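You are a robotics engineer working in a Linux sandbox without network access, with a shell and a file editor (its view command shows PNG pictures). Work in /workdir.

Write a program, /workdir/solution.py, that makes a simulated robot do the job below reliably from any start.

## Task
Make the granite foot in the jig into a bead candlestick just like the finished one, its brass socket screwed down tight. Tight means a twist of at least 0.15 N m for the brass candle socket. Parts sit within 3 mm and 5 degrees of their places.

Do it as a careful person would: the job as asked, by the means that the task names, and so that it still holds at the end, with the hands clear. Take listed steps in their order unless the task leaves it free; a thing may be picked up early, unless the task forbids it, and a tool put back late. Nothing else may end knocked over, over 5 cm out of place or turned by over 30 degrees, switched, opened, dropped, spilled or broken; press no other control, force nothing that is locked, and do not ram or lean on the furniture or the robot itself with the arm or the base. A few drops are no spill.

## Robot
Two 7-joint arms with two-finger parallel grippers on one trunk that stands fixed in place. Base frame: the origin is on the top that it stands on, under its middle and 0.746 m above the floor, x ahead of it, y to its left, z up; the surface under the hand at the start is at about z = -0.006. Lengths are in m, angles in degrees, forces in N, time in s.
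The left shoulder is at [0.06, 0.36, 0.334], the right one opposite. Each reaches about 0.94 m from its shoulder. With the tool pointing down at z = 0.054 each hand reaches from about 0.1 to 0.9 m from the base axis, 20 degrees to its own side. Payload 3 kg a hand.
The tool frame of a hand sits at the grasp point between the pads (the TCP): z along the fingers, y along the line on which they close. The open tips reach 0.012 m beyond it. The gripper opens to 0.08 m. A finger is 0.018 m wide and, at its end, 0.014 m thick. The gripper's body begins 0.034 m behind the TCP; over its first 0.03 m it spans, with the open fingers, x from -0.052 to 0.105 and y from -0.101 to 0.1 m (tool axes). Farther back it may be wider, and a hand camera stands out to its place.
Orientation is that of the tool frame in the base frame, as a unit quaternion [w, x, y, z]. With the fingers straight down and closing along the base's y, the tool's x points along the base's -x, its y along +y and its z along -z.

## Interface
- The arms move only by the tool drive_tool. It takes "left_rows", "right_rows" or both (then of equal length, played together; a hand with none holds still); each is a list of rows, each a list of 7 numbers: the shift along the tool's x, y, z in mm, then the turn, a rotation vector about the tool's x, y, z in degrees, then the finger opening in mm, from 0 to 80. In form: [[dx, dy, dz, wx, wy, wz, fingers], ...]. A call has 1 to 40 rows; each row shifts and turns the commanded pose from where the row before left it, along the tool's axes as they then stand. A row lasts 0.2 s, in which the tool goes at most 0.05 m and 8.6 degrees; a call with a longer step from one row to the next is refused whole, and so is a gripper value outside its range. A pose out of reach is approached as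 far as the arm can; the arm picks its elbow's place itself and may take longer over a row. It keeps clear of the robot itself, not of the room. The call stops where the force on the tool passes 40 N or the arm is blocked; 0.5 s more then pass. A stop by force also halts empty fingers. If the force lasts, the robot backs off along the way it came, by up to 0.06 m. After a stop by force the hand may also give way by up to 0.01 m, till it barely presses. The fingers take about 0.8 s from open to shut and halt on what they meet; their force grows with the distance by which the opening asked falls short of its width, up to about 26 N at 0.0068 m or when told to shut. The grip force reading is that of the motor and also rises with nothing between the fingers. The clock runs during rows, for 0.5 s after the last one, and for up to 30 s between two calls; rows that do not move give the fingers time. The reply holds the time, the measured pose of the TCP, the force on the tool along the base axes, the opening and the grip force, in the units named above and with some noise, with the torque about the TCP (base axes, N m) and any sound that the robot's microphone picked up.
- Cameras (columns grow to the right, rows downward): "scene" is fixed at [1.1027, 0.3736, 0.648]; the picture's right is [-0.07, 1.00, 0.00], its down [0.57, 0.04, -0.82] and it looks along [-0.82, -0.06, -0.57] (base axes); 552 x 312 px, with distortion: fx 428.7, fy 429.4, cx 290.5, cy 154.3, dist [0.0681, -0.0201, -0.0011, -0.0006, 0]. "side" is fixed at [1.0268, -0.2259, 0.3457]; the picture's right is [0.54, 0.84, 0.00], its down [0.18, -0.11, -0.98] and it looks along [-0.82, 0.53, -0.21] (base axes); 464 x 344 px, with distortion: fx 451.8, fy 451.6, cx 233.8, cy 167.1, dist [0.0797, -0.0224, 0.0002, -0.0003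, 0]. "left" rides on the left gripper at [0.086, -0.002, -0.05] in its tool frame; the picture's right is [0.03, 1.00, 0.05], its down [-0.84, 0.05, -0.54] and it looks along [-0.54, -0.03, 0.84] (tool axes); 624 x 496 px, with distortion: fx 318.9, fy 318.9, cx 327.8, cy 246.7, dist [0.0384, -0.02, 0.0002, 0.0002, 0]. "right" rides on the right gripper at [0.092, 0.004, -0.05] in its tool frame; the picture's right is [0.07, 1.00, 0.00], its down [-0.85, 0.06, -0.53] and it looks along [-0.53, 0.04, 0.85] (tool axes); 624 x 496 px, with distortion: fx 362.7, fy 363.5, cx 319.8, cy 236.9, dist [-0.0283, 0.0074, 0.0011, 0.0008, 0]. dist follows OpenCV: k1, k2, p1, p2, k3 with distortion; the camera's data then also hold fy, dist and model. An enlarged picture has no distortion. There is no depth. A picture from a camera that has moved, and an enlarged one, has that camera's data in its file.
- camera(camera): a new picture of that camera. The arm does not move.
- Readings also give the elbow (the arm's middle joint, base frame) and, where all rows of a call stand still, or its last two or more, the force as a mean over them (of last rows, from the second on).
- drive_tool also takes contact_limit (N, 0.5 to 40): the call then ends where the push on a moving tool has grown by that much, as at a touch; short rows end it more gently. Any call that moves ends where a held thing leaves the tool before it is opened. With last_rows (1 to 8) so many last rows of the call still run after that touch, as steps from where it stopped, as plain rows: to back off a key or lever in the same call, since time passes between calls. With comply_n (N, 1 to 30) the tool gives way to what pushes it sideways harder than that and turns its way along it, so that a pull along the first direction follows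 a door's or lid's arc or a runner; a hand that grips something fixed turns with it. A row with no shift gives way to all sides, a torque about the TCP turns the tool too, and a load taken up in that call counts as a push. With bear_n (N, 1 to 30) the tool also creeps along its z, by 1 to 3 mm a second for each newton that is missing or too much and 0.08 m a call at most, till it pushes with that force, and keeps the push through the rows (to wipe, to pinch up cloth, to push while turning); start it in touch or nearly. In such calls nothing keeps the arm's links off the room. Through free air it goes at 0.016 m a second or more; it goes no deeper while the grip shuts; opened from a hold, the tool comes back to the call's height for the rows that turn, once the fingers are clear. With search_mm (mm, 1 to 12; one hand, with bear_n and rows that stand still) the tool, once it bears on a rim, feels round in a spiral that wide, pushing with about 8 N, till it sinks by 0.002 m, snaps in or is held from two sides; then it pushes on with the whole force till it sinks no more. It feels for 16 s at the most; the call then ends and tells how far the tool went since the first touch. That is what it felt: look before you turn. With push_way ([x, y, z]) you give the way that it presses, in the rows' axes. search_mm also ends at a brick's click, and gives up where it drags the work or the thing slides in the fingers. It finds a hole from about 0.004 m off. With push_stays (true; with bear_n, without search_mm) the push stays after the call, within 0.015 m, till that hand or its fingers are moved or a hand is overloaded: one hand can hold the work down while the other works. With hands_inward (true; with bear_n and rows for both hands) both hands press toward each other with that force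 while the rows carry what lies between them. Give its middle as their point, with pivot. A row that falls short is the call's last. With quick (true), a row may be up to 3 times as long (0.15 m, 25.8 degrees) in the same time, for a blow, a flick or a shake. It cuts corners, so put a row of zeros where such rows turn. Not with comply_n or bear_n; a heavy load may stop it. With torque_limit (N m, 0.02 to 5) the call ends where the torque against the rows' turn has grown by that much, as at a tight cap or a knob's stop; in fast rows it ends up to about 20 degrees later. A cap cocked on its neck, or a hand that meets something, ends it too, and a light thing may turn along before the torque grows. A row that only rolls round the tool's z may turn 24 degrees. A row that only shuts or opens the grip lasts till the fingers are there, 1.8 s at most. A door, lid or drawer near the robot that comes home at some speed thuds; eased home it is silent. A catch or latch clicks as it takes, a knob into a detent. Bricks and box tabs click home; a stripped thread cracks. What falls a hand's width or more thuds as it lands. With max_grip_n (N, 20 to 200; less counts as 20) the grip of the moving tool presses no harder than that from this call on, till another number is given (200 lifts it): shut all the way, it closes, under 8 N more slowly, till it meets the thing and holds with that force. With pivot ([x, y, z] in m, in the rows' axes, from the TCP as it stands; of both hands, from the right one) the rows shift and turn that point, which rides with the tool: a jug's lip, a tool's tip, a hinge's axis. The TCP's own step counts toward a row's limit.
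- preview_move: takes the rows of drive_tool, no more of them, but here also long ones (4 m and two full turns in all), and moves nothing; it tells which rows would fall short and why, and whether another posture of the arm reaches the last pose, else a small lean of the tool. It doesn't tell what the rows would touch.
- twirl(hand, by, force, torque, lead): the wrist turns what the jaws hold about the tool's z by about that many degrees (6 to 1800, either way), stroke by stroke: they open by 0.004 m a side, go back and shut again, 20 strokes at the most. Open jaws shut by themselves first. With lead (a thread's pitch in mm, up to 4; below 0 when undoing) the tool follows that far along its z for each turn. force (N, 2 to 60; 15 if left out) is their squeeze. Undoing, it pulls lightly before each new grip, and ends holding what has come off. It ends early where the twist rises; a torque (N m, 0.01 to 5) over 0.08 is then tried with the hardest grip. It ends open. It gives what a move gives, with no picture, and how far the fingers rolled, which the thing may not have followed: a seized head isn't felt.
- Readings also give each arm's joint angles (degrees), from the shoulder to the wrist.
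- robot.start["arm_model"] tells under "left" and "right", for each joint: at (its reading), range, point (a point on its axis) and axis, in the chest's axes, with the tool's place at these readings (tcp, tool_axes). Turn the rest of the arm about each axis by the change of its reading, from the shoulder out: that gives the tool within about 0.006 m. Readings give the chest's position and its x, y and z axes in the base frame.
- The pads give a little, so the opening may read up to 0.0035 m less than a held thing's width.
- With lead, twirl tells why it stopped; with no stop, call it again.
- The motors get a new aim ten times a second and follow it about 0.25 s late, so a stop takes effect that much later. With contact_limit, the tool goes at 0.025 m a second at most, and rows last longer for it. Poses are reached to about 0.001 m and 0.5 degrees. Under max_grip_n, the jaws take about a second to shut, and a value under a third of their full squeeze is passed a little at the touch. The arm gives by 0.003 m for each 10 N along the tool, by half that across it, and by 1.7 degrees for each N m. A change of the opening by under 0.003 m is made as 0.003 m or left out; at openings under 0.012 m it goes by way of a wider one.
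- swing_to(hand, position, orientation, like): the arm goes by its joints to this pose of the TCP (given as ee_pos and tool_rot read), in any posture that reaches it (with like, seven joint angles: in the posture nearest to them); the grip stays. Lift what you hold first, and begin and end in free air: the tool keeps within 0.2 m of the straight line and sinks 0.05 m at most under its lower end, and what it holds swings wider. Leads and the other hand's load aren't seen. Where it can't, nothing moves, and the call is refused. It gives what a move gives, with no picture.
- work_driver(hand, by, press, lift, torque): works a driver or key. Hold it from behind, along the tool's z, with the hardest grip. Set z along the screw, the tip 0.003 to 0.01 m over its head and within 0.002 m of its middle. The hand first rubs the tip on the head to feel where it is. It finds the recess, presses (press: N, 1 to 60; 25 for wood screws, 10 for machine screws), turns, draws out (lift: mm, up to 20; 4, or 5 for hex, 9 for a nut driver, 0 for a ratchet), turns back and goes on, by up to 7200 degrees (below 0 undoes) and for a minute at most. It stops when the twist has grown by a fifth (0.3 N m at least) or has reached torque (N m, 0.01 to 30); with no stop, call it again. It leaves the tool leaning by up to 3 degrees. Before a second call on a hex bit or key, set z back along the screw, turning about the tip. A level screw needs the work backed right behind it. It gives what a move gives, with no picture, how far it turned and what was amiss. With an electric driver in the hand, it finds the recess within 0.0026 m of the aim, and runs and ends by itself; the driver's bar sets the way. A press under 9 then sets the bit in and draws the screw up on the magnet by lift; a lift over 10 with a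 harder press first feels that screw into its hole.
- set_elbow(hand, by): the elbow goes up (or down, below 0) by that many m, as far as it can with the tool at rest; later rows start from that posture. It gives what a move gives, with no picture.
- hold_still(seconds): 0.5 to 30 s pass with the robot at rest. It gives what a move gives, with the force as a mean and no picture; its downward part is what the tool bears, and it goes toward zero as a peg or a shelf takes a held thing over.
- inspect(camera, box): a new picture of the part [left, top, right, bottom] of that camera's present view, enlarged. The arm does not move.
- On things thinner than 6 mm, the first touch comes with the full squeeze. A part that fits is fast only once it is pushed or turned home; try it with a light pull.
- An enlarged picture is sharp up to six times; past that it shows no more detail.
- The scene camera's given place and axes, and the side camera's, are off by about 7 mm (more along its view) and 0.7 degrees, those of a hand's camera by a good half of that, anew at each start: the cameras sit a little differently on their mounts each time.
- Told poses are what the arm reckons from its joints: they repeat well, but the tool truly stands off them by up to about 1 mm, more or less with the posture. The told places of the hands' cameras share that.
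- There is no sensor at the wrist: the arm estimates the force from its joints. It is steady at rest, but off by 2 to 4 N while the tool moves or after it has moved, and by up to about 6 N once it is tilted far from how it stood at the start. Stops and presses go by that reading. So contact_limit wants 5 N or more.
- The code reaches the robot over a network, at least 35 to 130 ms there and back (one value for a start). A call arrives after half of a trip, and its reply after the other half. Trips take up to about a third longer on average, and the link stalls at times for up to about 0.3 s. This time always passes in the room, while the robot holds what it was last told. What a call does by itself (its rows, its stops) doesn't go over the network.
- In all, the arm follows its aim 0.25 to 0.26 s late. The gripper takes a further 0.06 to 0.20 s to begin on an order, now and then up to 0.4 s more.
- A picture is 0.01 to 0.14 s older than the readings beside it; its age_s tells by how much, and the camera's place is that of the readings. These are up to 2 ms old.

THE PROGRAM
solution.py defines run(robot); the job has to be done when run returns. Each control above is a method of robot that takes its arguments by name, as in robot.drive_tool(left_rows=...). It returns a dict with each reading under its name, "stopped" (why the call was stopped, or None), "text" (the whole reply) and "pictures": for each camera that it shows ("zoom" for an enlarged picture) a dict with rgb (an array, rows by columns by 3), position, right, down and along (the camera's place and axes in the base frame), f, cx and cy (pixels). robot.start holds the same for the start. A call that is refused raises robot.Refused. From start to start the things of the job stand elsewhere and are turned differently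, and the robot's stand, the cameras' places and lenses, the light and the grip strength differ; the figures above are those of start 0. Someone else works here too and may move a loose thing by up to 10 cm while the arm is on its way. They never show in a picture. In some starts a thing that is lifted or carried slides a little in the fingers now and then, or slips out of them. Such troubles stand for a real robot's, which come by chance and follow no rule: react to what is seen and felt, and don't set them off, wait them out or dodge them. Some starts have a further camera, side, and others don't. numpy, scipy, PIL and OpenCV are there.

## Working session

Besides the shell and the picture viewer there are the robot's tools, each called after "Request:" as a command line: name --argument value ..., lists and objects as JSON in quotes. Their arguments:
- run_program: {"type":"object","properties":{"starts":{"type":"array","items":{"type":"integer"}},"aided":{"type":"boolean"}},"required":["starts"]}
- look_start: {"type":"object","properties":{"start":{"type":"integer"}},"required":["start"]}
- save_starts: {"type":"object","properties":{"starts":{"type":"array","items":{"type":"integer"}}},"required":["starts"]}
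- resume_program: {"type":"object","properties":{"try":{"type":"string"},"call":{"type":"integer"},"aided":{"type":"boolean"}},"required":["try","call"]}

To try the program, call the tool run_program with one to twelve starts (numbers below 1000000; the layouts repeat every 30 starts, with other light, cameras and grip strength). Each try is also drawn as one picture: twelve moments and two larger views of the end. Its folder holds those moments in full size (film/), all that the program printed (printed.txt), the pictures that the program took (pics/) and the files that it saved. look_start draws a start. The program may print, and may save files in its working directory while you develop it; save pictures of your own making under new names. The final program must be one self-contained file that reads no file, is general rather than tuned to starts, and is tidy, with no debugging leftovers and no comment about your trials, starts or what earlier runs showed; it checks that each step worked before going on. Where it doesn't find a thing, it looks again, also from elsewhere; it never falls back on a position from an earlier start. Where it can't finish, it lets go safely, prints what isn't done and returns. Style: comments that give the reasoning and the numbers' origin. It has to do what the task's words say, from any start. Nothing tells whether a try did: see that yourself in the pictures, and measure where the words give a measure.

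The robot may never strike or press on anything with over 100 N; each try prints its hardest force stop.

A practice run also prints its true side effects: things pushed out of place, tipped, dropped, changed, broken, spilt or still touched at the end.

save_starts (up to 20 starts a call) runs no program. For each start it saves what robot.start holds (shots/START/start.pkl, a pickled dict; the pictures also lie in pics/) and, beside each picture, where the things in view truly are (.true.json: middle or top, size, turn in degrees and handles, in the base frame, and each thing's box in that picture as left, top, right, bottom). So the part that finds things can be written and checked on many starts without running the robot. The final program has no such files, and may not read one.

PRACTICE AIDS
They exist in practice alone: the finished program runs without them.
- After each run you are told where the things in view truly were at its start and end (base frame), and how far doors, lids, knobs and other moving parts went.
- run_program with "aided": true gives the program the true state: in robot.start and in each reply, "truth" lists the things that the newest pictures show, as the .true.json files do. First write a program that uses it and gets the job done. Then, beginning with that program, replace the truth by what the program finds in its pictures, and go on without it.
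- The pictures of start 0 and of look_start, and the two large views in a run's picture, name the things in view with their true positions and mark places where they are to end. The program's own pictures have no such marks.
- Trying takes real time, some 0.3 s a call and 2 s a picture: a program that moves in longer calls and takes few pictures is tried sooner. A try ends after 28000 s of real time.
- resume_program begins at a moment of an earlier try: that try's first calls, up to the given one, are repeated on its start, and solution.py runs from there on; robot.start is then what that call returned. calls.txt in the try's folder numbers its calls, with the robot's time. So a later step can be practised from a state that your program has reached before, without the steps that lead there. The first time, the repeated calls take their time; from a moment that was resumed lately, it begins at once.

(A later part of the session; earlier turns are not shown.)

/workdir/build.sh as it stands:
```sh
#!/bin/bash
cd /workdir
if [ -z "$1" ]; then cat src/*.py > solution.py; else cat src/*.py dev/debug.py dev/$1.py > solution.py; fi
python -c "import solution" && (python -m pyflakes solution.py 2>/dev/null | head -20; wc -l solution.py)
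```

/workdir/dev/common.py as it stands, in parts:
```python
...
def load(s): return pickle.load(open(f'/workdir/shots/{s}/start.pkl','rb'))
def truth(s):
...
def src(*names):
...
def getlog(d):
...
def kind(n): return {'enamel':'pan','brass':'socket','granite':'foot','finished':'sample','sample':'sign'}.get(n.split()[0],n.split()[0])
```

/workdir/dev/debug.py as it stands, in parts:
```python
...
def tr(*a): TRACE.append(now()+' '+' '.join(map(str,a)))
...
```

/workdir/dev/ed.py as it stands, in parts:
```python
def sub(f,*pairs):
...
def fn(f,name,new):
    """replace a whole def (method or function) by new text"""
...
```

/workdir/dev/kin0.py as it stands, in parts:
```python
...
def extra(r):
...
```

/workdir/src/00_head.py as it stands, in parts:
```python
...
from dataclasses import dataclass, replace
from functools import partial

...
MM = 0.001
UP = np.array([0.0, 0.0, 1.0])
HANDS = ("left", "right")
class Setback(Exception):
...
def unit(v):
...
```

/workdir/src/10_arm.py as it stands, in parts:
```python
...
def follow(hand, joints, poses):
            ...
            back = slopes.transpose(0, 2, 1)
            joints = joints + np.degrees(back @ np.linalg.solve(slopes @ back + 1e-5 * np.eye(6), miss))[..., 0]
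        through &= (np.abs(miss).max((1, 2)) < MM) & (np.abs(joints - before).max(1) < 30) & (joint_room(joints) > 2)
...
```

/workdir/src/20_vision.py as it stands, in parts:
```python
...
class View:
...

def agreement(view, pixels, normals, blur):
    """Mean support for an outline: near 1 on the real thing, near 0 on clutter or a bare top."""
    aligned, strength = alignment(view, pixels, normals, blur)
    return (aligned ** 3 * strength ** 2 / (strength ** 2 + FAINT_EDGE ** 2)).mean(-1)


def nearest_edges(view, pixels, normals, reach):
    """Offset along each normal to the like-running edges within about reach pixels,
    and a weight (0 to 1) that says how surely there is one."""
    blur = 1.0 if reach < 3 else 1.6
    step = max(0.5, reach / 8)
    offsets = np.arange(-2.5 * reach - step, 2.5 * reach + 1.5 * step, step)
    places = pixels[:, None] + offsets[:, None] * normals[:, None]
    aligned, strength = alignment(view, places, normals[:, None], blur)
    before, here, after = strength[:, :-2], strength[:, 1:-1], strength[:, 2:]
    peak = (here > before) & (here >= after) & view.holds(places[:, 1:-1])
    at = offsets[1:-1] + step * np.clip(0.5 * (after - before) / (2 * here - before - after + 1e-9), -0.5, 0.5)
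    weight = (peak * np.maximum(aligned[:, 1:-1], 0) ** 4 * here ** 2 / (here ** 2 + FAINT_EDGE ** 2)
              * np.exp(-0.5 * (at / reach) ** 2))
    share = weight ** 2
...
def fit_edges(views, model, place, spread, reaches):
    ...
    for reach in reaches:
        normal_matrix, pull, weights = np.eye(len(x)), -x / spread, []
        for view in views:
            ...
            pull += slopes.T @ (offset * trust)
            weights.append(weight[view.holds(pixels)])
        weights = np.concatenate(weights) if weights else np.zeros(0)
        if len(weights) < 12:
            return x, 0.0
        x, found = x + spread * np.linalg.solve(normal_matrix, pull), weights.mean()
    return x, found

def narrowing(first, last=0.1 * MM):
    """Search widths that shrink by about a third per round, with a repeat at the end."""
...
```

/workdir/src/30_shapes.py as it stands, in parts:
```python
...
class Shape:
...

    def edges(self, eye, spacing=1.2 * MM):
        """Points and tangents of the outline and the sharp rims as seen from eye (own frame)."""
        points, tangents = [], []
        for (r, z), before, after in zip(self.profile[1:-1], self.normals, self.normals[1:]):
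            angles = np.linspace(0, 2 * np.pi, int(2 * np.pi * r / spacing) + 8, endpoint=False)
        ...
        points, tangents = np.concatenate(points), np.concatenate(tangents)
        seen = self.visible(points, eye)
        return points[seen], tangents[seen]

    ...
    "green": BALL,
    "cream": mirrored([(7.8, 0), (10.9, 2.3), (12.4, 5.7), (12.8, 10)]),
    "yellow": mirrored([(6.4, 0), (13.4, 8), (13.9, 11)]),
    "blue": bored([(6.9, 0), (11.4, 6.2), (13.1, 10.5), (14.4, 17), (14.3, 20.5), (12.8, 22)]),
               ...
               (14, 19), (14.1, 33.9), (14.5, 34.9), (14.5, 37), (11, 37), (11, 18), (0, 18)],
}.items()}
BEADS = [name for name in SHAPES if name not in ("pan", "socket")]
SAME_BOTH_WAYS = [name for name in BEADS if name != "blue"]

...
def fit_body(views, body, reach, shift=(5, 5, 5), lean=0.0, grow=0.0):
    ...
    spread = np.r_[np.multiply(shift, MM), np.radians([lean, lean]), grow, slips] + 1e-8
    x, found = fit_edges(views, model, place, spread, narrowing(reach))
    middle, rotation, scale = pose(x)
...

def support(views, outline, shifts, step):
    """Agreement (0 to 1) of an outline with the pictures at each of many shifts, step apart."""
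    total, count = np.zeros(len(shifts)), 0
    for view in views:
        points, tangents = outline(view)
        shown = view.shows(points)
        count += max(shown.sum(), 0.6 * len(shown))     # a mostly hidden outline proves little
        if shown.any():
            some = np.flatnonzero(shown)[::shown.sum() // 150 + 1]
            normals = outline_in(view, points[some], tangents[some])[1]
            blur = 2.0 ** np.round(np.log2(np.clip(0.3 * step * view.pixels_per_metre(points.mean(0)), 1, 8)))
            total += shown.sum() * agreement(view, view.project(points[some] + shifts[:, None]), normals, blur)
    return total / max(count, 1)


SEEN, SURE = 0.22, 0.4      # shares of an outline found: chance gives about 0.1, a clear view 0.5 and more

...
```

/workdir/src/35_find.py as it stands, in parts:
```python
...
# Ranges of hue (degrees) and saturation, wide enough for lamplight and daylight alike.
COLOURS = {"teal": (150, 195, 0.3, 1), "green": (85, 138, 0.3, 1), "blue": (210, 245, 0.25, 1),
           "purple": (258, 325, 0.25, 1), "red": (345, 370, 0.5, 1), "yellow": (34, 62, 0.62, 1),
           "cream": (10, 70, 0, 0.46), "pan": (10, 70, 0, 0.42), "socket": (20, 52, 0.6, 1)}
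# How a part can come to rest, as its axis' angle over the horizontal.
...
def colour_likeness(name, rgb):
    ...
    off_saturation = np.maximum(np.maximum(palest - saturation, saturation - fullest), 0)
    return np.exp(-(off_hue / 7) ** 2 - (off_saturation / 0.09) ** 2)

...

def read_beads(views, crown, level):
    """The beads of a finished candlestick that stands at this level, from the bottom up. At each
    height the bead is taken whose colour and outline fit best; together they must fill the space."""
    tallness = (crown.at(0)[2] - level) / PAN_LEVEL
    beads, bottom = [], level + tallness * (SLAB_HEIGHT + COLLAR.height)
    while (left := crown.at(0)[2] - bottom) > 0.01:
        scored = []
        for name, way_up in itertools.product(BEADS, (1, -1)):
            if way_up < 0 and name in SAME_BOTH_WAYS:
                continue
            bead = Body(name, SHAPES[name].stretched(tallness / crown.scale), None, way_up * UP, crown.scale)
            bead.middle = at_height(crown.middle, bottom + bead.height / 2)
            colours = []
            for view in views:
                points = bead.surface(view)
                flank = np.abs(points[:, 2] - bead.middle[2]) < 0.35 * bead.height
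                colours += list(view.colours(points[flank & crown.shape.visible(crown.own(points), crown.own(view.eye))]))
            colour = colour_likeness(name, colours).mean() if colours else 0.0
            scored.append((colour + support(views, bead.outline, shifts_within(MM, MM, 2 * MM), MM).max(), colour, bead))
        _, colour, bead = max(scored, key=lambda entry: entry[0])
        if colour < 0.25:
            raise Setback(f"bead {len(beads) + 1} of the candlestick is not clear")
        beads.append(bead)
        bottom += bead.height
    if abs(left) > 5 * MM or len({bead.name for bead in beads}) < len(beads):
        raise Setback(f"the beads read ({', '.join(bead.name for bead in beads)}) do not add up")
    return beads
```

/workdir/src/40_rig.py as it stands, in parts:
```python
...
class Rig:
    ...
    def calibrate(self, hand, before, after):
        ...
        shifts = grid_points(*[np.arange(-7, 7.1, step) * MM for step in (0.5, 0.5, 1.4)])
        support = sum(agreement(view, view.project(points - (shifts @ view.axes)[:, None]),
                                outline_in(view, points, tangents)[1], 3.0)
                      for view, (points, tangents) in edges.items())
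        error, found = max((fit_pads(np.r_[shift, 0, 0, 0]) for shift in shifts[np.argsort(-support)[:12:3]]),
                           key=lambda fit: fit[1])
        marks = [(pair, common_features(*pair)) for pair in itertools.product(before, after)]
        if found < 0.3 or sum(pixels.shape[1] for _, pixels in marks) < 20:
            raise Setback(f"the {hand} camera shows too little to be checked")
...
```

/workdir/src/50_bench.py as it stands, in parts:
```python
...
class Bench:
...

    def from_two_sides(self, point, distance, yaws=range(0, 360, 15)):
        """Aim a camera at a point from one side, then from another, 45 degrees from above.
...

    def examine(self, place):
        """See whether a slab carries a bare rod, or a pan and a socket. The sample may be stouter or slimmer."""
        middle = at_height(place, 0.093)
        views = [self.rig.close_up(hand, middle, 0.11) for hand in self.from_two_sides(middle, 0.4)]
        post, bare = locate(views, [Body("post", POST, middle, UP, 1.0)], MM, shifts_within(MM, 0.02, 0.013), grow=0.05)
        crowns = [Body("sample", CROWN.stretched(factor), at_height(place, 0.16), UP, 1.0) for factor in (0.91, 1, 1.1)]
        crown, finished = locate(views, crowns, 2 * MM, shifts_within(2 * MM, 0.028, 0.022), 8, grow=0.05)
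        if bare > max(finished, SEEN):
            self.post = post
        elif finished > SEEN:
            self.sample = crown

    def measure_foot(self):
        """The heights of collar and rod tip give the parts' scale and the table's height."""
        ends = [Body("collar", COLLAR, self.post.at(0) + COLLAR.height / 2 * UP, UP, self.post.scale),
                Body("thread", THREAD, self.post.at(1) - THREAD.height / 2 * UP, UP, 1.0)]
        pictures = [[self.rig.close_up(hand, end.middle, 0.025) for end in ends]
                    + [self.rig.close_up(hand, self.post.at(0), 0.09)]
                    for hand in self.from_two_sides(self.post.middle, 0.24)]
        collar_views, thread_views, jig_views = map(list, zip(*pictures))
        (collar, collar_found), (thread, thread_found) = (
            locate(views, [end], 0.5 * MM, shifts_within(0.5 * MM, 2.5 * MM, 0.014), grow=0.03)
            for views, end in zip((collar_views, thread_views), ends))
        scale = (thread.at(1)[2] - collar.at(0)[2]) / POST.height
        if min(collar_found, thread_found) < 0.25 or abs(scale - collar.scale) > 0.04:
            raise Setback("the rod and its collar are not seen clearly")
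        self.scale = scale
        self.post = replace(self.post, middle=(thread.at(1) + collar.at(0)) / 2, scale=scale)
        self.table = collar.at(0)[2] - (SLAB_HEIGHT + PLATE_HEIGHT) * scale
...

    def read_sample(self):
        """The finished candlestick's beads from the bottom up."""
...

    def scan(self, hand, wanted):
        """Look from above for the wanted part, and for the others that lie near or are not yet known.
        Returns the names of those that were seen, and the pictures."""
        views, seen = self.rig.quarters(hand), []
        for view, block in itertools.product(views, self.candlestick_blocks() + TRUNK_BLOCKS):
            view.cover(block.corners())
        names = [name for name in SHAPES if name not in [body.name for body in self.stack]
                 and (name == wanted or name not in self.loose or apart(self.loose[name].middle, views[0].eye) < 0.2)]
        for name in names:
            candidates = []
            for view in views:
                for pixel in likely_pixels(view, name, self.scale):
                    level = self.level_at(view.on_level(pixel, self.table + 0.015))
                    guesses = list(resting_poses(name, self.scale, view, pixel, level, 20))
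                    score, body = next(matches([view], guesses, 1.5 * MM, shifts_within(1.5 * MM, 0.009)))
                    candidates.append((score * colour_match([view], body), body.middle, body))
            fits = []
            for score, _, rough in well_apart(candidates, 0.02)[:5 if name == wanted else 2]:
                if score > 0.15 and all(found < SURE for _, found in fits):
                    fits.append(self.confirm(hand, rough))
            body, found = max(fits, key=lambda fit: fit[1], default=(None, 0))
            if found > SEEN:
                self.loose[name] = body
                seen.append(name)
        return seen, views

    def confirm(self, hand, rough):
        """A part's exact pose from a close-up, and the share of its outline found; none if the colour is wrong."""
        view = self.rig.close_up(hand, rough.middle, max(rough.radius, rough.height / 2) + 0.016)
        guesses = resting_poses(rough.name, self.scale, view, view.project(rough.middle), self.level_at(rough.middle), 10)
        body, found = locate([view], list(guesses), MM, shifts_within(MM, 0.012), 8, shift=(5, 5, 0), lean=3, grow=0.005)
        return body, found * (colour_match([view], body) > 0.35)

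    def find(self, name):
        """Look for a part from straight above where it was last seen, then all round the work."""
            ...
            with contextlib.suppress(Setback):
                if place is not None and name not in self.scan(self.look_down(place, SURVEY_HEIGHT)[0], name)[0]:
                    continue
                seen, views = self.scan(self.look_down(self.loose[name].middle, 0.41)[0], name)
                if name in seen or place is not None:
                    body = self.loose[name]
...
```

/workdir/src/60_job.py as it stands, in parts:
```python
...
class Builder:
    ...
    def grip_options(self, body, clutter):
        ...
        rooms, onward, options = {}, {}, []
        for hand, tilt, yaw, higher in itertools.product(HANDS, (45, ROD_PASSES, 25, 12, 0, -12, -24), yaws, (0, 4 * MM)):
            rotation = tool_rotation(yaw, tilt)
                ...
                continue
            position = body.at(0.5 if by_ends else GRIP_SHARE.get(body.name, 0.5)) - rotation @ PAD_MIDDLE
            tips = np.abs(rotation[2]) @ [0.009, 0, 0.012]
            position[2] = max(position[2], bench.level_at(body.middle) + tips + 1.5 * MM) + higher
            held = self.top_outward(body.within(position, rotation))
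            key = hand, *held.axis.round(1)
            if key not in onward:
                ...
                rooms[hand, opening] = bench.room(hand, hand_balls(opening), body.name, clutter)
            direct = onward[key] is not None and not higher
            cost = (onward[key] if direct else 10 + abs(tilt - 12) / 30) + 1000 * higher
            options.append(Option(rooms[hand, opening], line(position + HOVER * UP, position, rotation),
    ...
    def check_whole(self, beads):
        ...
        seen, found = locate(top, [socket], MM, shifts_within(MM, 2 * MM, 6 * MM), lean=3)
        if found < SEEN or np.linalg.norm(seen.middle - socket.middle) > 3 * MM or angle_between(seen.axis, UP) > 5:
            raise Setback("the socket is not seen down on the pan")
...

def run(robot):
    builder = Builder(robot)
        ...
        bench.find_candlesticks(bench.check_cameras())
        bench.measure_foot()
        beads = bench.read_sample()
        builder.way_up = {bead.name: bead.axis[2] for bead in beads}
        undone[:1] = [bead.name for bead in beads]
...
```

View /workdir/view/log.png

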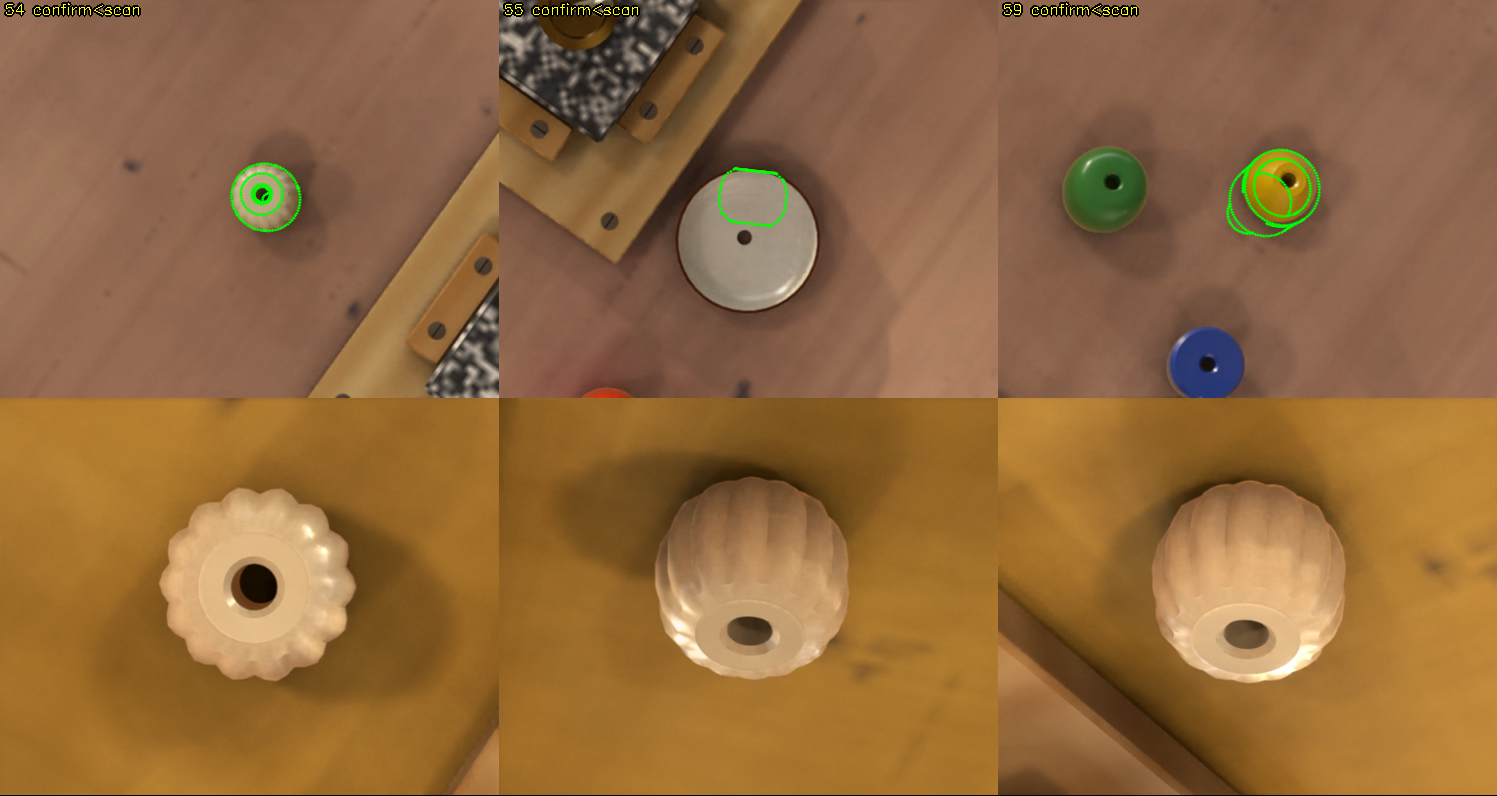

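```bash
cd /workdir/dev && python - <<'EOF'
from ed import *
fn('20','agreement','''
def agreement(view, pixels, normals, blur):
    """Support for each point of an outline: near 1 on the real thing, about 0 on clutter or a bare top."""
    aligned, strength = alignment(view, pixels, normals, blur)
    return aligned ** 3 * strength ** 2 / (strength ** 2 + FAINT_EDGE ** 2)


def by_sector(pixels, values):
    """Means of values along an outline, for each sixth of the way round it."""
    if len(pixels) < 12:
        return []
    sectors = np.arctan2(*(pixels - pixels.mean(0)).T) // (np.pi / 3)
    return [values[..., sectors == sector].mean(-1) for sector in np.unique(sectors) if (sectors == sector).sum() > 2]


def all_round(sectors, floor):
    """Their geometric mean: one strong edge, or a match in one picture of two, then counts for little."""
    return np.exp(np.log(np.maximum(sectors, 0) + floor).mean(0)) - floor
''')
sub('20','normal_matrix, pull, weights = np.eye(len(x)), -x / spread, []','normal_matrix, pull, sectors = np.eye(len(x)), -x / spread, []',
'''            weights.append(weight[view.holds(pixels)])
        weights = np.concatenate(weights) if weights else np.zeros(0)
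        if len(weights) < 12:
''','''            sectors += by_sector(pixels, weight)
        if not sectors:
''','weights.mean()','all_round(sectors, 0.02)')
sub('30','''        seen = self.visible(points, eye)
        return points[seen], tangents[seen]''','''        seen = np.flatnonzero(self.visible(points, eye))
        # Rims seen edge-on pile up on one line, which must not count several times.
        cells = np.floor(unit(points[seen] - eye) @ frame_about(eye)[:, :2] * np.linalg.norm(eye) / (0.8 * spacing))
        seen = seen[np.sort(np.unique(cells @ [1, 1e4], return_index=True)[1])]
        return points[seen], tangents[seen]''')
fn('30','support','''
def support(views, outline, shifts, step):
    """Agreement (0 to 1) of an outline with the pictures at each of many shifts, step apart."""
    sectors, in_sight = [], 0.0
    for view in views:
        points, tangents = outline(view)
        shown = view.shows(points)
        if shown.any():
            some = np.flatnonzero(shown)[::shown.sum() // 150 + 1]
            pixels, normals = outline_in(view, points[some], tangents[some])
            blur = 2.0 ** np.round(np.log2(np.clip(0.3 * step * view.pixels_per_metre(points.mean(0)), 1, 8)))
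            sectors += by_sector(pixels, agreement(view, view.project(points[some] + shifts[:, None]), normals, blur))
            in_sight += shown.mean()
    # A mostly hidden outline proves little.
    return all_round(sectors, 0.1) * min(in_sight / 0.6, 1) if sectors else np.zeros(len(shifts))
''')
sub('40','''        support = sum(agreement(view, view.project(points - (shifts @ view.axes)[:, None]),
                                outline_in(view, points, tangents)[1], 3.0)
                      for view, (points, tangents) in edges.items())''','''        scores = sum(agreement(view, view.project(points - (shifts @ view.axes)[:, None]),
                               outline_in(view, points, tangents)[1], 3.0).mean(1)
                     for view, (points, tangents) in edges.items())''','np.argsort(-support)','np.argsort(-scores)','if found < 0.3 or','if found < SEEN or')
fn('35','read_beads','''
def read_beads(views, crown, level):
    """The beads of a finished candlestick that stands at this level, from the bottom up: of all
    the orders that fill the space under its pan, the one whose colours and outlines fit best."""
    tallness = (crown.at(0)[2] - level) / PAN_LEVEL
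    shapes = {name: SHAPES[name].stretched(tallness / crown.scale) for name in BEADS}

    def rate(bead):
        colours = []
        for view in views:
            points = bead.surface(view)
            flank = np.abs(points[:, 2] - bead.middle[2]) < 0.3 * bead.height
            colours += list(view.colours(points[flank & crown.shape.visible(crown.own(points), crown.own(view.eye))]))
        colour = colour_likeness(bead.name, colours).mean() if colours else 0.0
        return colour + support(views, bead.outline, shifts_within(MM, MM, 2 * MM), MM).max(), colour, bead

    @cache
    def rated(name, top_mm):
        middle = at_height(crown.middle, level + tallness * (top_mm * MM - SHAPES[name].height / 2))
        return max((rate(Body(name, shapes[name], middle, way_up * UP, crown.scale))
                    for way_up in ((1,) if name in SAME_BOTH_WAYS else (1, -1))), key=lambda rating: rating[0])

    orders = []
    for names in itertools.chain(*(itertools.permutations(BEADS, count) for count in (4, 5, 6))):
        tops = SLAB_HEIGHT + COLLAR.height + np.cumsum([SHAPES[name].height for name in names])
        if abs(tops[-1] - PAN_LEVEL) < 5 * MM:
            orders.append([rated(name, round(top / MM)) for name, top in zip(names, tops)])
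    _, colours, beads = zip(*max(orders, key=lambda order: np.mean([score for score, _, _ in order])))
    if min(colours) < 0.3:
        raise Setback("not every bead of the candlestick is clear")
    return beads
''')
sub('00','from functools import partial','from functools import cache, partial')
fn('50','from_two_sides','''
    def from_two_sides(self, point, distance, slope=45, yaws=range(0, 360, 15)):
        """Aim a camera down this slope at a point from one side, then from another. Yields the hand each time.
        A little chance in the choice makes a second try look from elsewhere."""
        for _ in range(2):
            options = []
            for room, yaw, further in itertools.product(map(self.room, HANDS), yaws, (0, 0.08, 0.18)):
                pose = self.rig.viewpoint(room.hand, point, distance + further, yaw, LOOK_DOWN - slope)
                options.append(Option(room, [pose], 12 * further + self.sight_cost(point, pose[0]) + self.rig.rng.random(), yaw))
            option = self.go(options, "look from the side")
            yield option.hand
            yaws = [option.detail + side * more for side in (-1, 1) for more in range(60, 136, 15)]
''')
fn('50','examine','''
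    def examine(self, place):
        """See whether a slab carries a bare rod, or a pan and a socket. The sample may be stouter or slimmer."""
        base, top = at_height(place, PLATE_HEIGHT + SLAB_HEIGHT), at_height(place, PAN_LEVEL + 0.014)
        low, high = zip(*[[self.rig.close_up(hand, point, 0.055) for point in (base, top)]
                          for hand in self.from_two_sides((base + top) / 2, 0.4)])
        crowns = [Body("sample", CROWN.stretched(factor), top, UP, 1.0) for factor in (0.91, 1, 1.1)]
        crown, finished = locate(high, crowns, 2 * MM, shifts_within(2 * MM, 0.028, 0.022), 8, grow=0.05)
        post, bare = locate_post(low, high, base, 0.02)
        if bare > max(finished, SEEN):
            self.post = post
        elif finished > SEEN:
            self.sample = crown
''')
fn('50','measure_foot','''
    def measure_foot(self):
        """From close by, the heights of collar and rod tip give the parts' scale and the table's height."""
        base, tip = self.post.at(0), self.post.at(1)
        low, high, wide = zip(*[[self.rig.close_up(hand, *aim) for aim in ((base, 0.025), (tip, 0.025), (base, 0.09))]
                                for hand in self.from_two_sides(self.post.middle, 0.24)])
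        post, found = locate_post(low, high, base, 0.008)
        if found < SEEN:
            raise Setback("the rod and its collar are not seen clearly")
        self.post, self.scale = post, post.scale
        self.table = post.at(0)[2] - (SLAB_HEIGHT + PLATE_HEIGHT) * post.scale
        squares = (at_height(post.middle, self.plate().top), PLATE_HALF), (post.at(0), SLAB_HALF)
        self.jig_yaw = max(range(0, 90, 2), key=lambda yaw: sum(
            support(wide, lambda view: square_outline(middle, half * post.scale, yaw), np.zeros((1, 3)), 3 * MM)[0]
            for middle, half in squares))
''')
fn('50','read_sample','''
    def read_candlestick(self, crown, level):
        """From low down, so that the pan does not hide the top bead."""
        middle = at_height(crown.middle, level + 0.09)
        views = [self.rig.close_up(hand, middle, 0.075) for hand in self.from_two_sides(middle, 0.28, slope=27)]
        return read_beads(views, crown, level)
''')
sub('35','def read_beads(','''def locate_post(low, high, base, doubt):
    """The collar near base in the low pictures, then the threaded tip over it in the high ones.
    The polished rod between them is no use: its highlights are stronger than its outline."""
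    collars = [Body("collar", COLLAR, base, UP, scale) for scale in (0.95, 1.04)]
    collar, collar_found = locate(low, collars, 1.3 * MM, shifts_within(1.3 * MM, doubt, 0.013), 8, grow=0.04)
    thread = Body("thread", THREAD, collar.at(0) + (POST.height - THREAD.height / 2) * collar.scale * UP, UP, collar.scale)
    thread, thread_found = locate(high, [thread], 0.5 * MM, shifts_within(0.5 * MM, 3 * MM, 0.009), 8, grow=0.02)
    scale = (thread.at(1)[2] - collar.at(0)[2]) / POST.height
    return Body("post", POST, (thread.at(1) + collar.at(0)) / 2, UP, scale), min(collar_found, thread_found)


def read_beads(''')
sub('60','''        bench.measure_foot()
        beads = bench.read_sample()
''','''        persist(bench.measure_foot)
        beads = persist(bench.read_candlestick, bench.sample, bench.table)
''','''def run(robot):''','''def persist(step, *arguments):
    """Try a step up to five times."""
    for _ in range(4):
        try:
            return step(*arguments)
        except Setback as setback:
            print(f"Trying again, because {setback}.")
    return step(*arguments)


def run(robot):''')
sub('50','''                seen.append(name)
''','''                seen.append(name)
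                for view in views:      # so that it is not taken for another part as well
                    view.cover(body.outline(view)[0])
''')
sub('30','''    "cream": mirrored([(7.8, 0), (10.9, 2.3), (12.4, 5.7), (12.8, 10)]),
''','','''}.items()}''','''    "cream": mirrored([(7.8, 0), (10.9, 2.3), (12.4, 5.7), (12.8, 10)]),
}.items()}''')
EOF
cat > t.py <<'EOF'
from common import *
import time
src()
np.set_printoptions(suppress=True,linewidth=200)
for r,i0 in (('015_start50',34),('016_start50',34),('016_start39',38),('015_start33',34)):
    D=getlog(r); L=D['log']; T={kind(n):t for n,t in D['truth'].items()}
    f=T['foot']; tip=np.r_[f['centre'][:2],f['foot_top_z'][1]]; t0=time.time()
    b,fd=locate_post([view(L[i0]),view(L[i0+3])],[view(L[i0+1]),view(L[i0+4])],at_height(tip+[.007,-.004,0],0.0295),0.02)
    print(r,fd,b.scale,(b.at(1)-tip)*1000,time.time()-t0)
    if r=='016_start50':
        S=T['sample']; c=Body('s',CROWN,at_height(S['centre'],0.1445),UP,0.928)
        for i in range(40,50,2):
            t0=time.time(); print([(b.name,int(b.axis[2])) for b in read_beads([view(L[i]),view(L[i+1])],c,-0.008)],time.time()-t0)
    if r=='016_start39':
        for i in range(50,61):
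            _,name,prof,m,a,s,f=max([f for f in D['fits'] if i in f[0]],key=lambda f:f[-1]); v=view(L[i])
            b,fd=locate([v],list(resting_poses(name,.947,v,v.project(m),-0.0075,10)),MM,shifts_within(MM,0.012),8,shift=(5,5,0),lean=3,grow=0.005)
            print(i,name,round(f,2),round(fd,2),b.axis.round(1))
EOF
python t.py
```

```text
015_start50 0.4017654242855748 0.9788051835647457 [-0.41955032 -0.34551634  0.44523582] 2.0832784175872803
016_start50 0.3777937482485922 0.9773339745814711 [-0.07311563 -0.47732024  0.49802772] 1.9940106868743896Traceback (most recent call last):
  File "/workdir/dev/t.py", line 13, in <module>
    t0=time.time(); print([(b.name,int(b.axis[2])) for b in read_beads([view(L[i]),view(L[i+1])],c,-0.008)],time.time()-t0)
                                                            ~~~~~~~~~~^^^^^^^^^^^^^^^^^^^^^^^^^^^^^^^^^^^^
  File "/workdir/src/35_find.py", line 148, in read_beads
    raise Setback("not every bead of the candlestick is clear")
Setback: not every bead of the candlestick is clear
```

```bash
cd /workdir/dev && cat > fake.py <<'EOF'
from common import *
import time
src()
np.set_printoptions(suppress=True,linewidth=200)
def layout(s):
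    T={kind(n):t for n,t in truth(s).items() if any(w in n for w in ('clay bead','drip pan','candle','granite foot','sample sign'))}
    try: T={**json.load(open('/workdir/dev/extra.json')).get(str(s),{}),**T}
    except FileNotFoundError: pass
    return T
def builder(s):
    T=layout(s); st=load(s)
    if 'foot' not in T: return None,T
    class R:
        start=st
        def camera(self,camera): return st
    B=Builder(R()); b=B.bench; f=T['foot']; b.scale=sc=f['size'][2]/0.1573
    for h in HANDS: st[h+'_joint angles']=RESTING.copy()
    b.table=f['foot_top_z'][0]-PLATE_HEIGHT*sc
    b.post=Body('post',POST,at_height(f['centre'],f['foot_top_z'][1]-POST.height*sc/2),UP,sc); b.jig_yaw=f['yaw']
    S=T.get('sample',dict(centre=[2,2,0],foot_top_z=[0,.18])); b.sample=Body('sample',CROWN,at_height(S['centre'],S['foot_top_z'][1]-0.02),UP,1)
    b.middle,b.seen_radius=b.post.middle,WORK_RADIUS
    for n in SHAPES:
        if n in T: b.loose[n]=Body(n,SHAPES[n],np.array(T[n]['centre']),UP if n!='socket' else -heading(T[n]['yaw']),sc)
    return B,T
def tilt(o): R=o.poses[-1][1]; return round(np.degrees(np.arctan2(R[2,0],-R[2,2])))
if __name__=='__main__':
  for s in eval(sys.argv[1]):
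    B,T=builder(s)
    if not B: print(s,'no foot'); continue
    out=[];t0=time.time()
    for n in 'teal cream red yellow blue pan socket'.split():
        o=next(B.rig.workable(B.grip_options(B.bench.loose[n],NO_BALLS),afresh=True),None)
        out.append(n[:3]+(':NONE' if o is None else ':%s%d%s %.1f'%(o.hand[0],tilt(o),'' if o.detail[1] else 'FETCH',o.cost)))
        B.bench.stack.append(B.seated(n)); B.bench.loose.pop(n)
    print(s,*out,'%.0fs'%(time.time()-t0),flush=True)
EOF
python - <<'EOF'
import sys; sys.argv=['x']
from fake import *
import cProfile,pstats
B,T=builder(9)
pr=cProfile.Profile(); pr.enable()
O=B.grip_options(B.bench.loose['teal'],NO_BALLS); pr.disable()
pstats.Stats(pr).sort_stats('cumtime').print_stats(12)
print(sorted(set(round(o.cost,1) for o in O)))
for o in O[::97]: print(o.room.hand_gap(o.poses), len(postures_for(o.hand,*o.poses[0])))
EOF
```

```text
         3020994 function calls in 4.331 seconds

   Ordered by: cumulative time
   List reduced from 200 to 12 due to restriction <12>

   ncalls  tottime  percall  cumtime  percall filename:lineno(function)
        1    0.012    0.012    4.332    4.332 /workdir/src/60_job.py:63(grip_options)
       14    0.001    0.000    4.059    0.290 {built-in method builtins.next}
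       14    0.020    0.001    4.059    0.290 /workdir/src/40_rig.py:136(workable)
      163    0.241    0.001    2.069    0.013 /workdir/src/10_arm.py:79(follow)
     4641    0.611    0.000    1.426    0.000 /workdir/src/10_arm.py:19(link_frames)
      326    0.019    0.000    1.141    0.004 /workdir/src/10_arm.py:215(link_gap)
      489    0.187    0.000    1.045    0.002 /workdir/src/10_arm.py:201(_gap)
     7200    0.240    0.000    0.566    0.000 /workdir/src/10_arm.py:159(gap)
     1141    0.360    0.000    0.421    0.000 /workdir/src/10_arm.py:180(ball_gap)
      489    0.019    0.000    0.329    0.001 /workdir/src/40_rig.py:42(strain)
      163    0.001    0.000    0.326    0.002 /workdir/src/10_arm.py:211(hand_gap)


[10.0, 10.4, 10.8, 10.9, 11.1, 11.2, 14.0, 14.4, 14.8, 14.9, 15.1, 15.2]
[0.045      0.045      0.045      0.03393308 0.02218203] 44
[0.045      0.045      0.045      0.045      0.03894538] 50
[0.045     0.045     0.045     0.045     0.0416344] 47
[0.045 0.045 0.045 0.045 0.045] 56
[0.045      0.045      0.045      0.04112047 0.0249144 ] 51
[0.045      0.045      0.045      0.045      0.04128219] 55
[0.045      0.045      0.045      0.045      0.03606518] 101
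```

```bash
cd /workdir/dev && python - <<'EOF'
import sys; sys.argv=['x']
from fake import *
B,T=builder(9)
O=B.grip_options(B.bench.loose['teal'],NO_BALLS)
o=O[400]; J=postures_for(o.hand,*o.poses[0])[::8]
print(o.room.link_gap(J)); tr,th=follow(o.hand,J,o.poses); print(th, tr[0].round(1))
F=link_frames(o.hand,tr[0])[:,6]; print(F[:,:3,3],[p for p,_ in o.poses])
D=getlog('016_start50'); L=D['log']
for i in (40,41,43):
  v=view(L[i])
  for z,r in ((0.029,.014),(0.05,.012),(.073,.015),(.097,.013),(.113,.011)):
    d=unit(at_height(v.eye-[.561,-.022,0],0)); P=np.array([[.561,-.022,z]+r*turn(UP,a)@d for a in (-40,0,40)])
    c=v.colours(P); print(c.astype(int).tolist(),cv2.cvtColor(np.float32(c[None])/255,cv2.COLOR_RGB2HSV)[0,:,:2].round(2).astype(float).round(2).tolist())
EOF
```

```text
[-0.0866879  -0.04723524  0.04486329  0.045      -0.08889278 -0.03340292  0.045     ]
[False False False False False False False] [[  148.2    90.1   -76.3   131.6    60.7    73.2   -95. ]
 [  148.2    92.1   -74.8   136.2    63.2    77.8   -94.8]
 [  158.     97.4   -74.4   174.2    69.     92.9   -91.8]
 [ -373.3   268.1  -416.5   891.4  -248.7   114.4  -794.3]
 [-1261.    172.5  -525.6  -372.   -398.8  -465.3  -853.9]]
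[[ 0.31622076 -0.01691826  0.07497197]
 [ 0.31538236 -0.07203565  0.06326346]
 [ 0.24677211 -0.35199804  0.12762455]
 [ 0.05081651 -0.49750894  0.67610572]
 [ 0.19809342 -0.30085144 -0.19775593]] [array([ 0.31622076, -0.01691826,  0.07497197]), array([ 0.31622076, -0.01691826,  0.05872197]), array([ 0.31622076, -0.01691826,  0.04247197]), array([ 0.31622076, -0.01691826,  0.02622197]), array([ 0.31622076, -0.01691826,  0.00997197])]
[[70, 116, 90], [57, 95, 73], [54, 88, 69]] [[146.09, 0.4], [145.26, 0.4], [146.47, 0.39]]
[[240, 206, 136], [213, 161, 98], [207, 154, 92]] [[40.38, 0.43], [32.87, 0.54], [32.35, 0.56]]
[[199, 61, 32], [179, 65, 32], [177, 63, 30]] [[10.42, 0.84], [13.47, 0.82], [13.47, 0.83]]
[[255, 200, 49], [225, 152, 38], [221, 139, 14]] [[43.98, 0.81], [36.58, 0.83], [36.23, 0.94]]
[[130, 95, 71], [76, 63, 69], [135, 96, 69]] [[24.41, 0.45], [332.31, 0.17], [24.55, 0.49]]
[[103, 237, 189], [73, 142, 112], [56, 96, 78]] [[158.51, 0.57], [153.91, 0.49], [153.0, 0.42]]
[[254, 254, 252], [254, 255, 223], [224, 170, 103]] [[60.0, 0.01], [61.88, 0.13], [33.22, 0.54]]
[[254, 105, 74], [243, 66, 34], [188, 64, 30]] [[10.33, 0.71], [9.19, 0.86], [12.91, 0.84]]
[[254, 253, 224], [254, 233, 57], [241, 159, 24]] [[58.0, 0.12], [53.6, 0.78], [37.33, 0.9]]
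[[177, 158, 195], [114, 93, 101], [140, 102, 79]] [[270.81, 0.19], [337.14, 0.18], [22.62, 0.44]]
[[95, 244, 200], [91, 222, 179], [73, 140, 109]] [[162.28, 0.61], [160.31, 0.59], [152.24, 0.48]]
[[254, 255, 253], [255, 254, 254], [255, 255, 221]] [[90.0, 0.01], [0.0, 0.0], [60.0, 0.13]]
[[255, 116, 89], [255, 99, 73], [244, 79, 38]] [[9.76, 0.65], [8.57, 0.71], [11.94, 0.84]]
[[255, 255, 218], [255, 255, 199], [255, 232, 79]] [[60.0, 0.15], [60.0, 0.22], [52.16, 0.69]]
[[165, 158, 210], [166, 153, 195], [148, 115, 110]] [[248.08, 0.25], [258.57, 0.22], [7.89, 0.26]]
```

```bash
cd /workdir/dev && python - <<'EOF'
from ed import *
sub('10','''            joints = joints + np.degrees(back @ np.linalg.solve(slopes @ back + 1e-5 * np.eye(6), miss))[..., 0]''',
'''            change = back @ np.linalg.solve(slopes @ back + 1e-5 * np.eye(6), miss)
            joints = joints + JOINT_SIGN[hand] * np.degrees(change[..., 0])''')
sub('35','''COLOURS = {"teal": (150, 195, 0.3, 1), "green": (85, 138, 0.3, 1), "blue": (210, 245, 0.25, 1),
           "purple": (258, 325, 0.25, 1), "red": (345, 370, 0.5, 1), "yellow": (34, 62, 0.62, 1),
           "cream": (10, 70, 0, 0.46), "pan": (10, 70, 0, 0.42), "socket": (20, 52, 0.6, 1)}''',
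'''COLOURS = {"teal": (143, 198, 0.3, 1), "green": (75, 135, 0.3, 1), "blue": (210, 258, 0.18, 1),
           "purple": (262, 330, 0.25, 1), "red": (345, 375, 0.5, 1), "yellow": (33, 63, 0.6, 1),
           "cream": (10, 75, 0, 0.55), "pan": (10, 75, 0, 0.48), "socket": (18, 56, 0.55, 1)}''',
'''    return np.exp(-(off_hue / 7) ** 2 - (off_saturation / 0.09) ** 2)''','''    glare = np.sort(rgb)[..., 1] > 250       # in full sun any colour can burn out
    return np.maximum(np.exp(-(off_hue / 7) ** 2 - (off_saturation / 0.09) ** 2), 0.4 * glare)''')
EOF
sed -i 's/^src()$/src()\nimport inspect\nexec(open("..\/src\/35_find.py").read().replace("    if min(colours) < 0.3:","    print(np.round(_,2),np.round(colours,2),np.round(sorted(np.mean([s for s,_,_ in o]) for o in orders)[-2:],2))\\n    if 0:"))/' t.py; python t.py; python fake.py "[9,0,1,3,5,7,8,10,14,15]"
```

```text
015_start50 0.4017654242855748 0.9788051835647457 [-0.41955032 -0.34551634  0.44523582] 2.0932295322418213
016_start50 0.3777937482485922 0.9773339745814711 [-0.07311563 -0.47732024  0.49802772] 2.0340821743011475
[1.02 1.18 1.44 1.22 0.58] [0.69 0.93 0.98 0.83 0.26] [1.02 1.09]
[('teal', 1), ('cream', 1), ('red', 1), ('yellow', 1), ('blue', 1)] 1.9589552879333496
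[1.18 1.18 1.35 1.   0.99] [0.84 0.92 0.97 0.63 0.7 ] [1.01 1.14]
[('teal', 1), ('cream', 1), ('red', 1), ('yellow', 1), ('blue', 1)] 2.019171714782715
[1.05 1.18 1.43 1.22 0.55] [0.71 0.93 0.99 0.83 0.25] [1.02 1.09]
[('teal', 1), ('cream', 1), ('red', 1), ('yellow', 1), ('blue', 1)] 1.9650695323944092
[0.77 1.01 1.39 1.46 0.32] [0.57 0.85 1.   0.96 0.  ] [0.99 0.99]
[('green', 1), ('cream', 1), ('red', 1), ('yellow', 1), ('blue', 1)] 1.9621326923370361
[1.31 1.16 1.35 0.94 1.15] [0.91 0.9  0.96 0.49 0.92] [1.09 1.18]
[('teal', 1), ('cream', 1), ('red', 1), ('yellow', 1), ('blue', 1)] 2.0150306224823
016_start39 0.39555419982273454 0.947797921380105 [-0.41830904  0.94190827 -0.19758114] 2.250216484069824
50 teal 0.69 0.67 [-0.  0.  1.]
51 purple 0.52 0.48 [ 0. -0.  1.]
52 red 0.63 0.63 [-0. -0.  1.]
53 green 0.64 0.63 [ 0. -0.  1.]
54 cream 0.33 0.27 [0. 0. 1.]
55 cream 0.35 0.09 [1.  0.2 0. ]
56 yellow 0.71 0.68 [ 0. -0.  1.]
57 blue 0.57 0.56 [ 0. -0.  1.]
58 pan 0.94 0.94 [0. 0. 1.]
59 socket 0.24 0.27 [ 0.6  0.8 -0. ]
60 socket 0.56 0.6 [ 1.  -0.2  0. ]
015_start33 0.41687773186655025 0.9233846677454204 [ 0.74228658 -0.50470896 -6.9784052 ] 2.151505708694458
9 tea:r38 0.9 cre:r38 1.4 red:r38 0.6 yel:r12 1.0 blu:r25 0.5 pan:l25 0.1 soc:r-24 1.4 13s
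0 tea:r38 1.8 cre:l45 1.6 red:l38 1.5 yel:l45 1.8 blu:l45 0.8 pan:l45 0.4 soc:l38FETCH 12.7 11s
1 tea:l45 1.7 cre:l45 1.6 red:l45 0.8 yel:l45 1.8 blu:r38 0.9 pan:l45 0.6 soc:r12FETCH 10.2 11s
3 tea:r45 2.2 cre:r38 1.6 red:l38 0.9 yel:l12 1.1 blu:r25 2.2 pan:l25 0.1 soc:l0FETCH 10.4 14s
5 tea:l38 1.8 cre:r38 2.4 red:r38 0.4 yel:l12 1.1 blu:l25 0.5 pan:l25 0.0 soc:l12 2.2 14s
7 tea:r38 1.6 cre:r38 2.7 red:l38 0.6 yel:r12 1.2 blu:r25 0.3 pan:r25 0.1 soc:l38FETCH 10.9 14s
8 tea:l38 2.0 cre:l38 1.4 red:l38 1.1 yel:r25 1.2 blu:r25 0.3 pan:r25 0.2 soc:l25 1.7 14s
10 tea:r38 1.7 cre:r38 1.3 red:l12 3.2 yel:l12 1.3 blu:l25 0.3 pan:l25 0.1 soc:r38FETCH 17.9 14s
14 tea:r38 1.2 cre:r38 1.5 red:r38 0.6 yel:l12 1.0 blu:l25 0.4 pan:r25 0.1 soc:r0 1.9 13s
15 tea:l38 4.5 cre:l45 3.5 red:l45 2.6 yel:l45 2.1 blu:l45 2.8 pan:l45 0.9 soc:r-24 1.7 10s
```

```bash
cd /workdir/dev && python - <<'EOF'
from ed import *
sub('30','''    def edges(self, eye, spacing=1.2 * MM):
        """Points and tangents of the outline and the sharp rims as seen from eye (own frame)."""
        points, tangents = [], []
''','''    def edges(self, eye):
        """Points and tangents of the outline and the sharp rims as seen from eye (own frame)."""
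        points, tangents, spacing = [], [], min(1.2 * MM, self.radius / 7)
''','x, found = fit_edges(views, model, place, spread, narrowing(reach))','x, found = fit_edges(views, model, place, spread, narrowing(reach, RIB_DEPTH.get(body.name, 0.1 * MM)))',
'SAME_BOTH_WAYS = ','RIB_DEPTH = {"cream": 0.4 * MM}     # its outline wavers by this much round the profile\nSAME_BOTH_WAYS = ')
sub('20','def narrowing(first, last=0.1 * MM):','def narrowing(first, last):')
sub('35','shifts_within(MM, MM, 2 * MM), MM).max()','shifts_within(MM, MM, MM), MM).max()',
'return colour + support(','return colour / 2 + support(',
'''            orders.append([rated(name, round(top / MM)) for name, top in zip(names, tops)])
    _, colours, beads = zip(*max(orders, key=lambda order: np.mean([score for score, _, _ in order])))
    if min(colours) < 0.3:
''','''            scores, colours, beads = zip(*(rated(name, round(top / MM)) for name, top in zip(names, tops)))
            orders.append((np.mean(scores), min(colours), beads))
    (runner_up, _, _), (best, colour, beads) = sorted(orders, key=lambda order: order[0])[-2:]
    if colour < 0.2 or best < runner_up + 0.03:
''','shifts_within(0.5 * MM, 3 * MM, 0.009)','shifts_within(0.5 * MM, 3 * MM, 4 * MM)')
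fn('50','scan','''
    def scan(self, hand, wanted):
        """Look from above for the wanted part, and keep track of the others.
        Returns whether it was seen, and the pictures."""
        views, seen = self.rig.quarters(hand), False
        for view, block in itertools.product(views, self.candlestick_blocks() + TRUNK_BLOCKS):
            view.cover(block.corners())
        for name in SHAPES:
            known = self.loose.get(name) if name != wanted else None
            if name in [body.name for body in self.stack] or known and apart(known.middle, views[0].eye) > 0.25:
                continue
            fits = []
            for rough in self.candidates(views, name)[:5 if name == wanted else 2]:
                if all(found < SURE for _, found in fits):
                    unmoved = known and apart(rough.middle, known.middle) < 0.01
                    fits.append((known, SURE) if unmoved else self.confirm(hand, rough))
            body, found = max(fits, key=lambda fit: fit[1], default=(None, 0))
            if found > SEEN:
                self.loose[name], seen = body, seen or name == wanted
                for view in views:      # so that it is not taken for another part as well
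                    view.cover(body.outline(view)[0])
        return seen, views

    def candidates(self, views, name):
        """Rough poses that a part may have in pictures from above, likeliest first."""
        rated = []
        for view in views:
            for pixel in likely_pixels(view, name, self.scale):
                level = self.level_at(view.on_level(pixel, self.table + 0.015))
                guesses = list(resting_poses(name, self.scale, view, pixel, level, 20))
                score, body = next(matches([view], guesses, 1.5 * MM, shifts_within(1.5 * MM, 0.009)))
                rated.append((score * colour_match([view], body), body.middle, body))
        return [body for score, _, body in well_apart(rated, 0.02) if score > 0.12]
''')
sub('50','name not in self.scan(','not self.scan(','if name in seen or','if seen or')
sub('60','yaws, (0, 4 * MM)):','yaws, (0, 4 * MM, 8 * MM)):',
'''            position = body.at(0.5 if by_ends else GRIP_SHARE.get(body.name, 0.5)) - rotation @ PAD_MIDDLE
''','''            widest = body.at(0.5 if by_ends else GRIP_SHARE.get(body.name, 0.5))
            position = widest - rotation @ PAD_MIDDLE
''','''            held = self.top_outward(body.within(position, rotation))
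            key''','''            if position[2] - tips > widest[2] - 2.5 * MM:
                continue
            held = self.top_outward(body.within(position, rotation))
            key''','direct = onward[key] is not None and not higher','direct = onward[key] is not None','+ 1000 * higher','+ 500 * higher')
EOF
sed -i 's/    if min(colours) < 0.3:/    if colour < 0.2 or/; s/print(np.round(_,2).*\\n    if 0:/print(np.round([best,runner_up,colour],2))\\n    if 0 and/' t.py; sed -i 's/^    print(r,fd,b.scale.*/&\n    for k in (1,4): v=view(L[i0+k]); ims.append(dots(v.rgb.copy(),v.project(Body("t",THREAD,b.at(1)-THREAD.height\/2*UP*b.scale,UP,b.scale).outline(v)[0]),r=0.6))/; s/^for r,i0/ims=[]\n&/' t.py; echo "save('log.png',grid([i[100:400,100:500] for i in ims],4))" >> t.py; python t.py; cd ..; ./build.sh full
```

```text
015_start50 0.4017654242855748 0.978885092512946 [-0.4186401  -0.35619579  0.45616737] 2.306844472885132
016_start50 0.3777937482485922 0.9770323550121347 [-0.11004883 -0.40435256  0.45676616] 2.310617208480835
[0.71 0.65 0.26]
[('teal', 1), ('cream', 1), ('red', 1), ('yellow', 1), ('blue', 1)] 2.0761728286743164
[0.73 0.65 0.63]
[('teal', 1), ('cream', 1), ('red', 1), ('yellow', 1), ('blue', 1)] 2.0705859661102295
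[0.71 0.65 0.25]
[('teal', 1), ('cream', 1), ('red', 1), ('yellow', 1), ('blue', 1)] 1.986196517944336
[0.67 0.64 0.  ]
[('teal', 1), ('cream', 1), ('red', 1), ('yellow', 1), ('blue', 1)] 1.995326042175293
[0.76 0.69 0.49]
[('teal', 1), ('cream', 1), ('red', 1), ('yellow', 1), ('blue', 1)] 1.890777826309204
016_start39 0.39555419982273454 0.9479222144541641 [-0.41743255  0.93161574 -0.18057785] 2.290980100631714
50 teal 0.69 0.67 [-0.  0.  1.]
51 purple 0.52 0.48 [ 0. -0.  1.]
52 red 0.63 0.63 [-0. -0.  1.]
53 green 0.64 0.63 [ 0. -0.  1.]
54 cream 0.33 0.36 [0. 0. 1.]
55 cream 0.35 0.1 [1.  0.2 0. ]
56 yellow 0.71 0.68 [ 0. -0.  1.]
57 blue 0.57 0.56 [ 0. -0.  1.]
58 pan 0.94 0.94 [0. 0. 1.]
59 socket 0.24 0.27 [ 0.6  0.8 -0. ]
60 socket 0.56 0.6 [ 1.  -0.2  0. ]
015_start33 0.41687773186655025 0.973874159534983 [ 0.67701158 -0.4922265  -0.07144273] 2.4441986083984375Traceback (most recent call last):
  File "<string>", line 1, in <module>
    import solution
  File "/workdir/solution.py", line 1926, in <module>
    after(Bench,'read_sample',lambda r,s:tr('sample',[(b.name,b.axis[2]) for b in r]))
    ~~~~~^^^^^^^^^^^^^^^^^^^^^^^^^^^^^^^^^^^^^^^^^^^^^^^^^^^^^^^^^^^^^^^^^^^^^^^^^^^^^
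  File "/workdir/solution.py", line 1889, in after
    old=getattr(owner,name) if isinstance(owner,type) else owner[name]
        ~~~~~~~^^^^^^^^^^^^
AttributeError: type object 'Bench' has no attribute 'read_sample'
```

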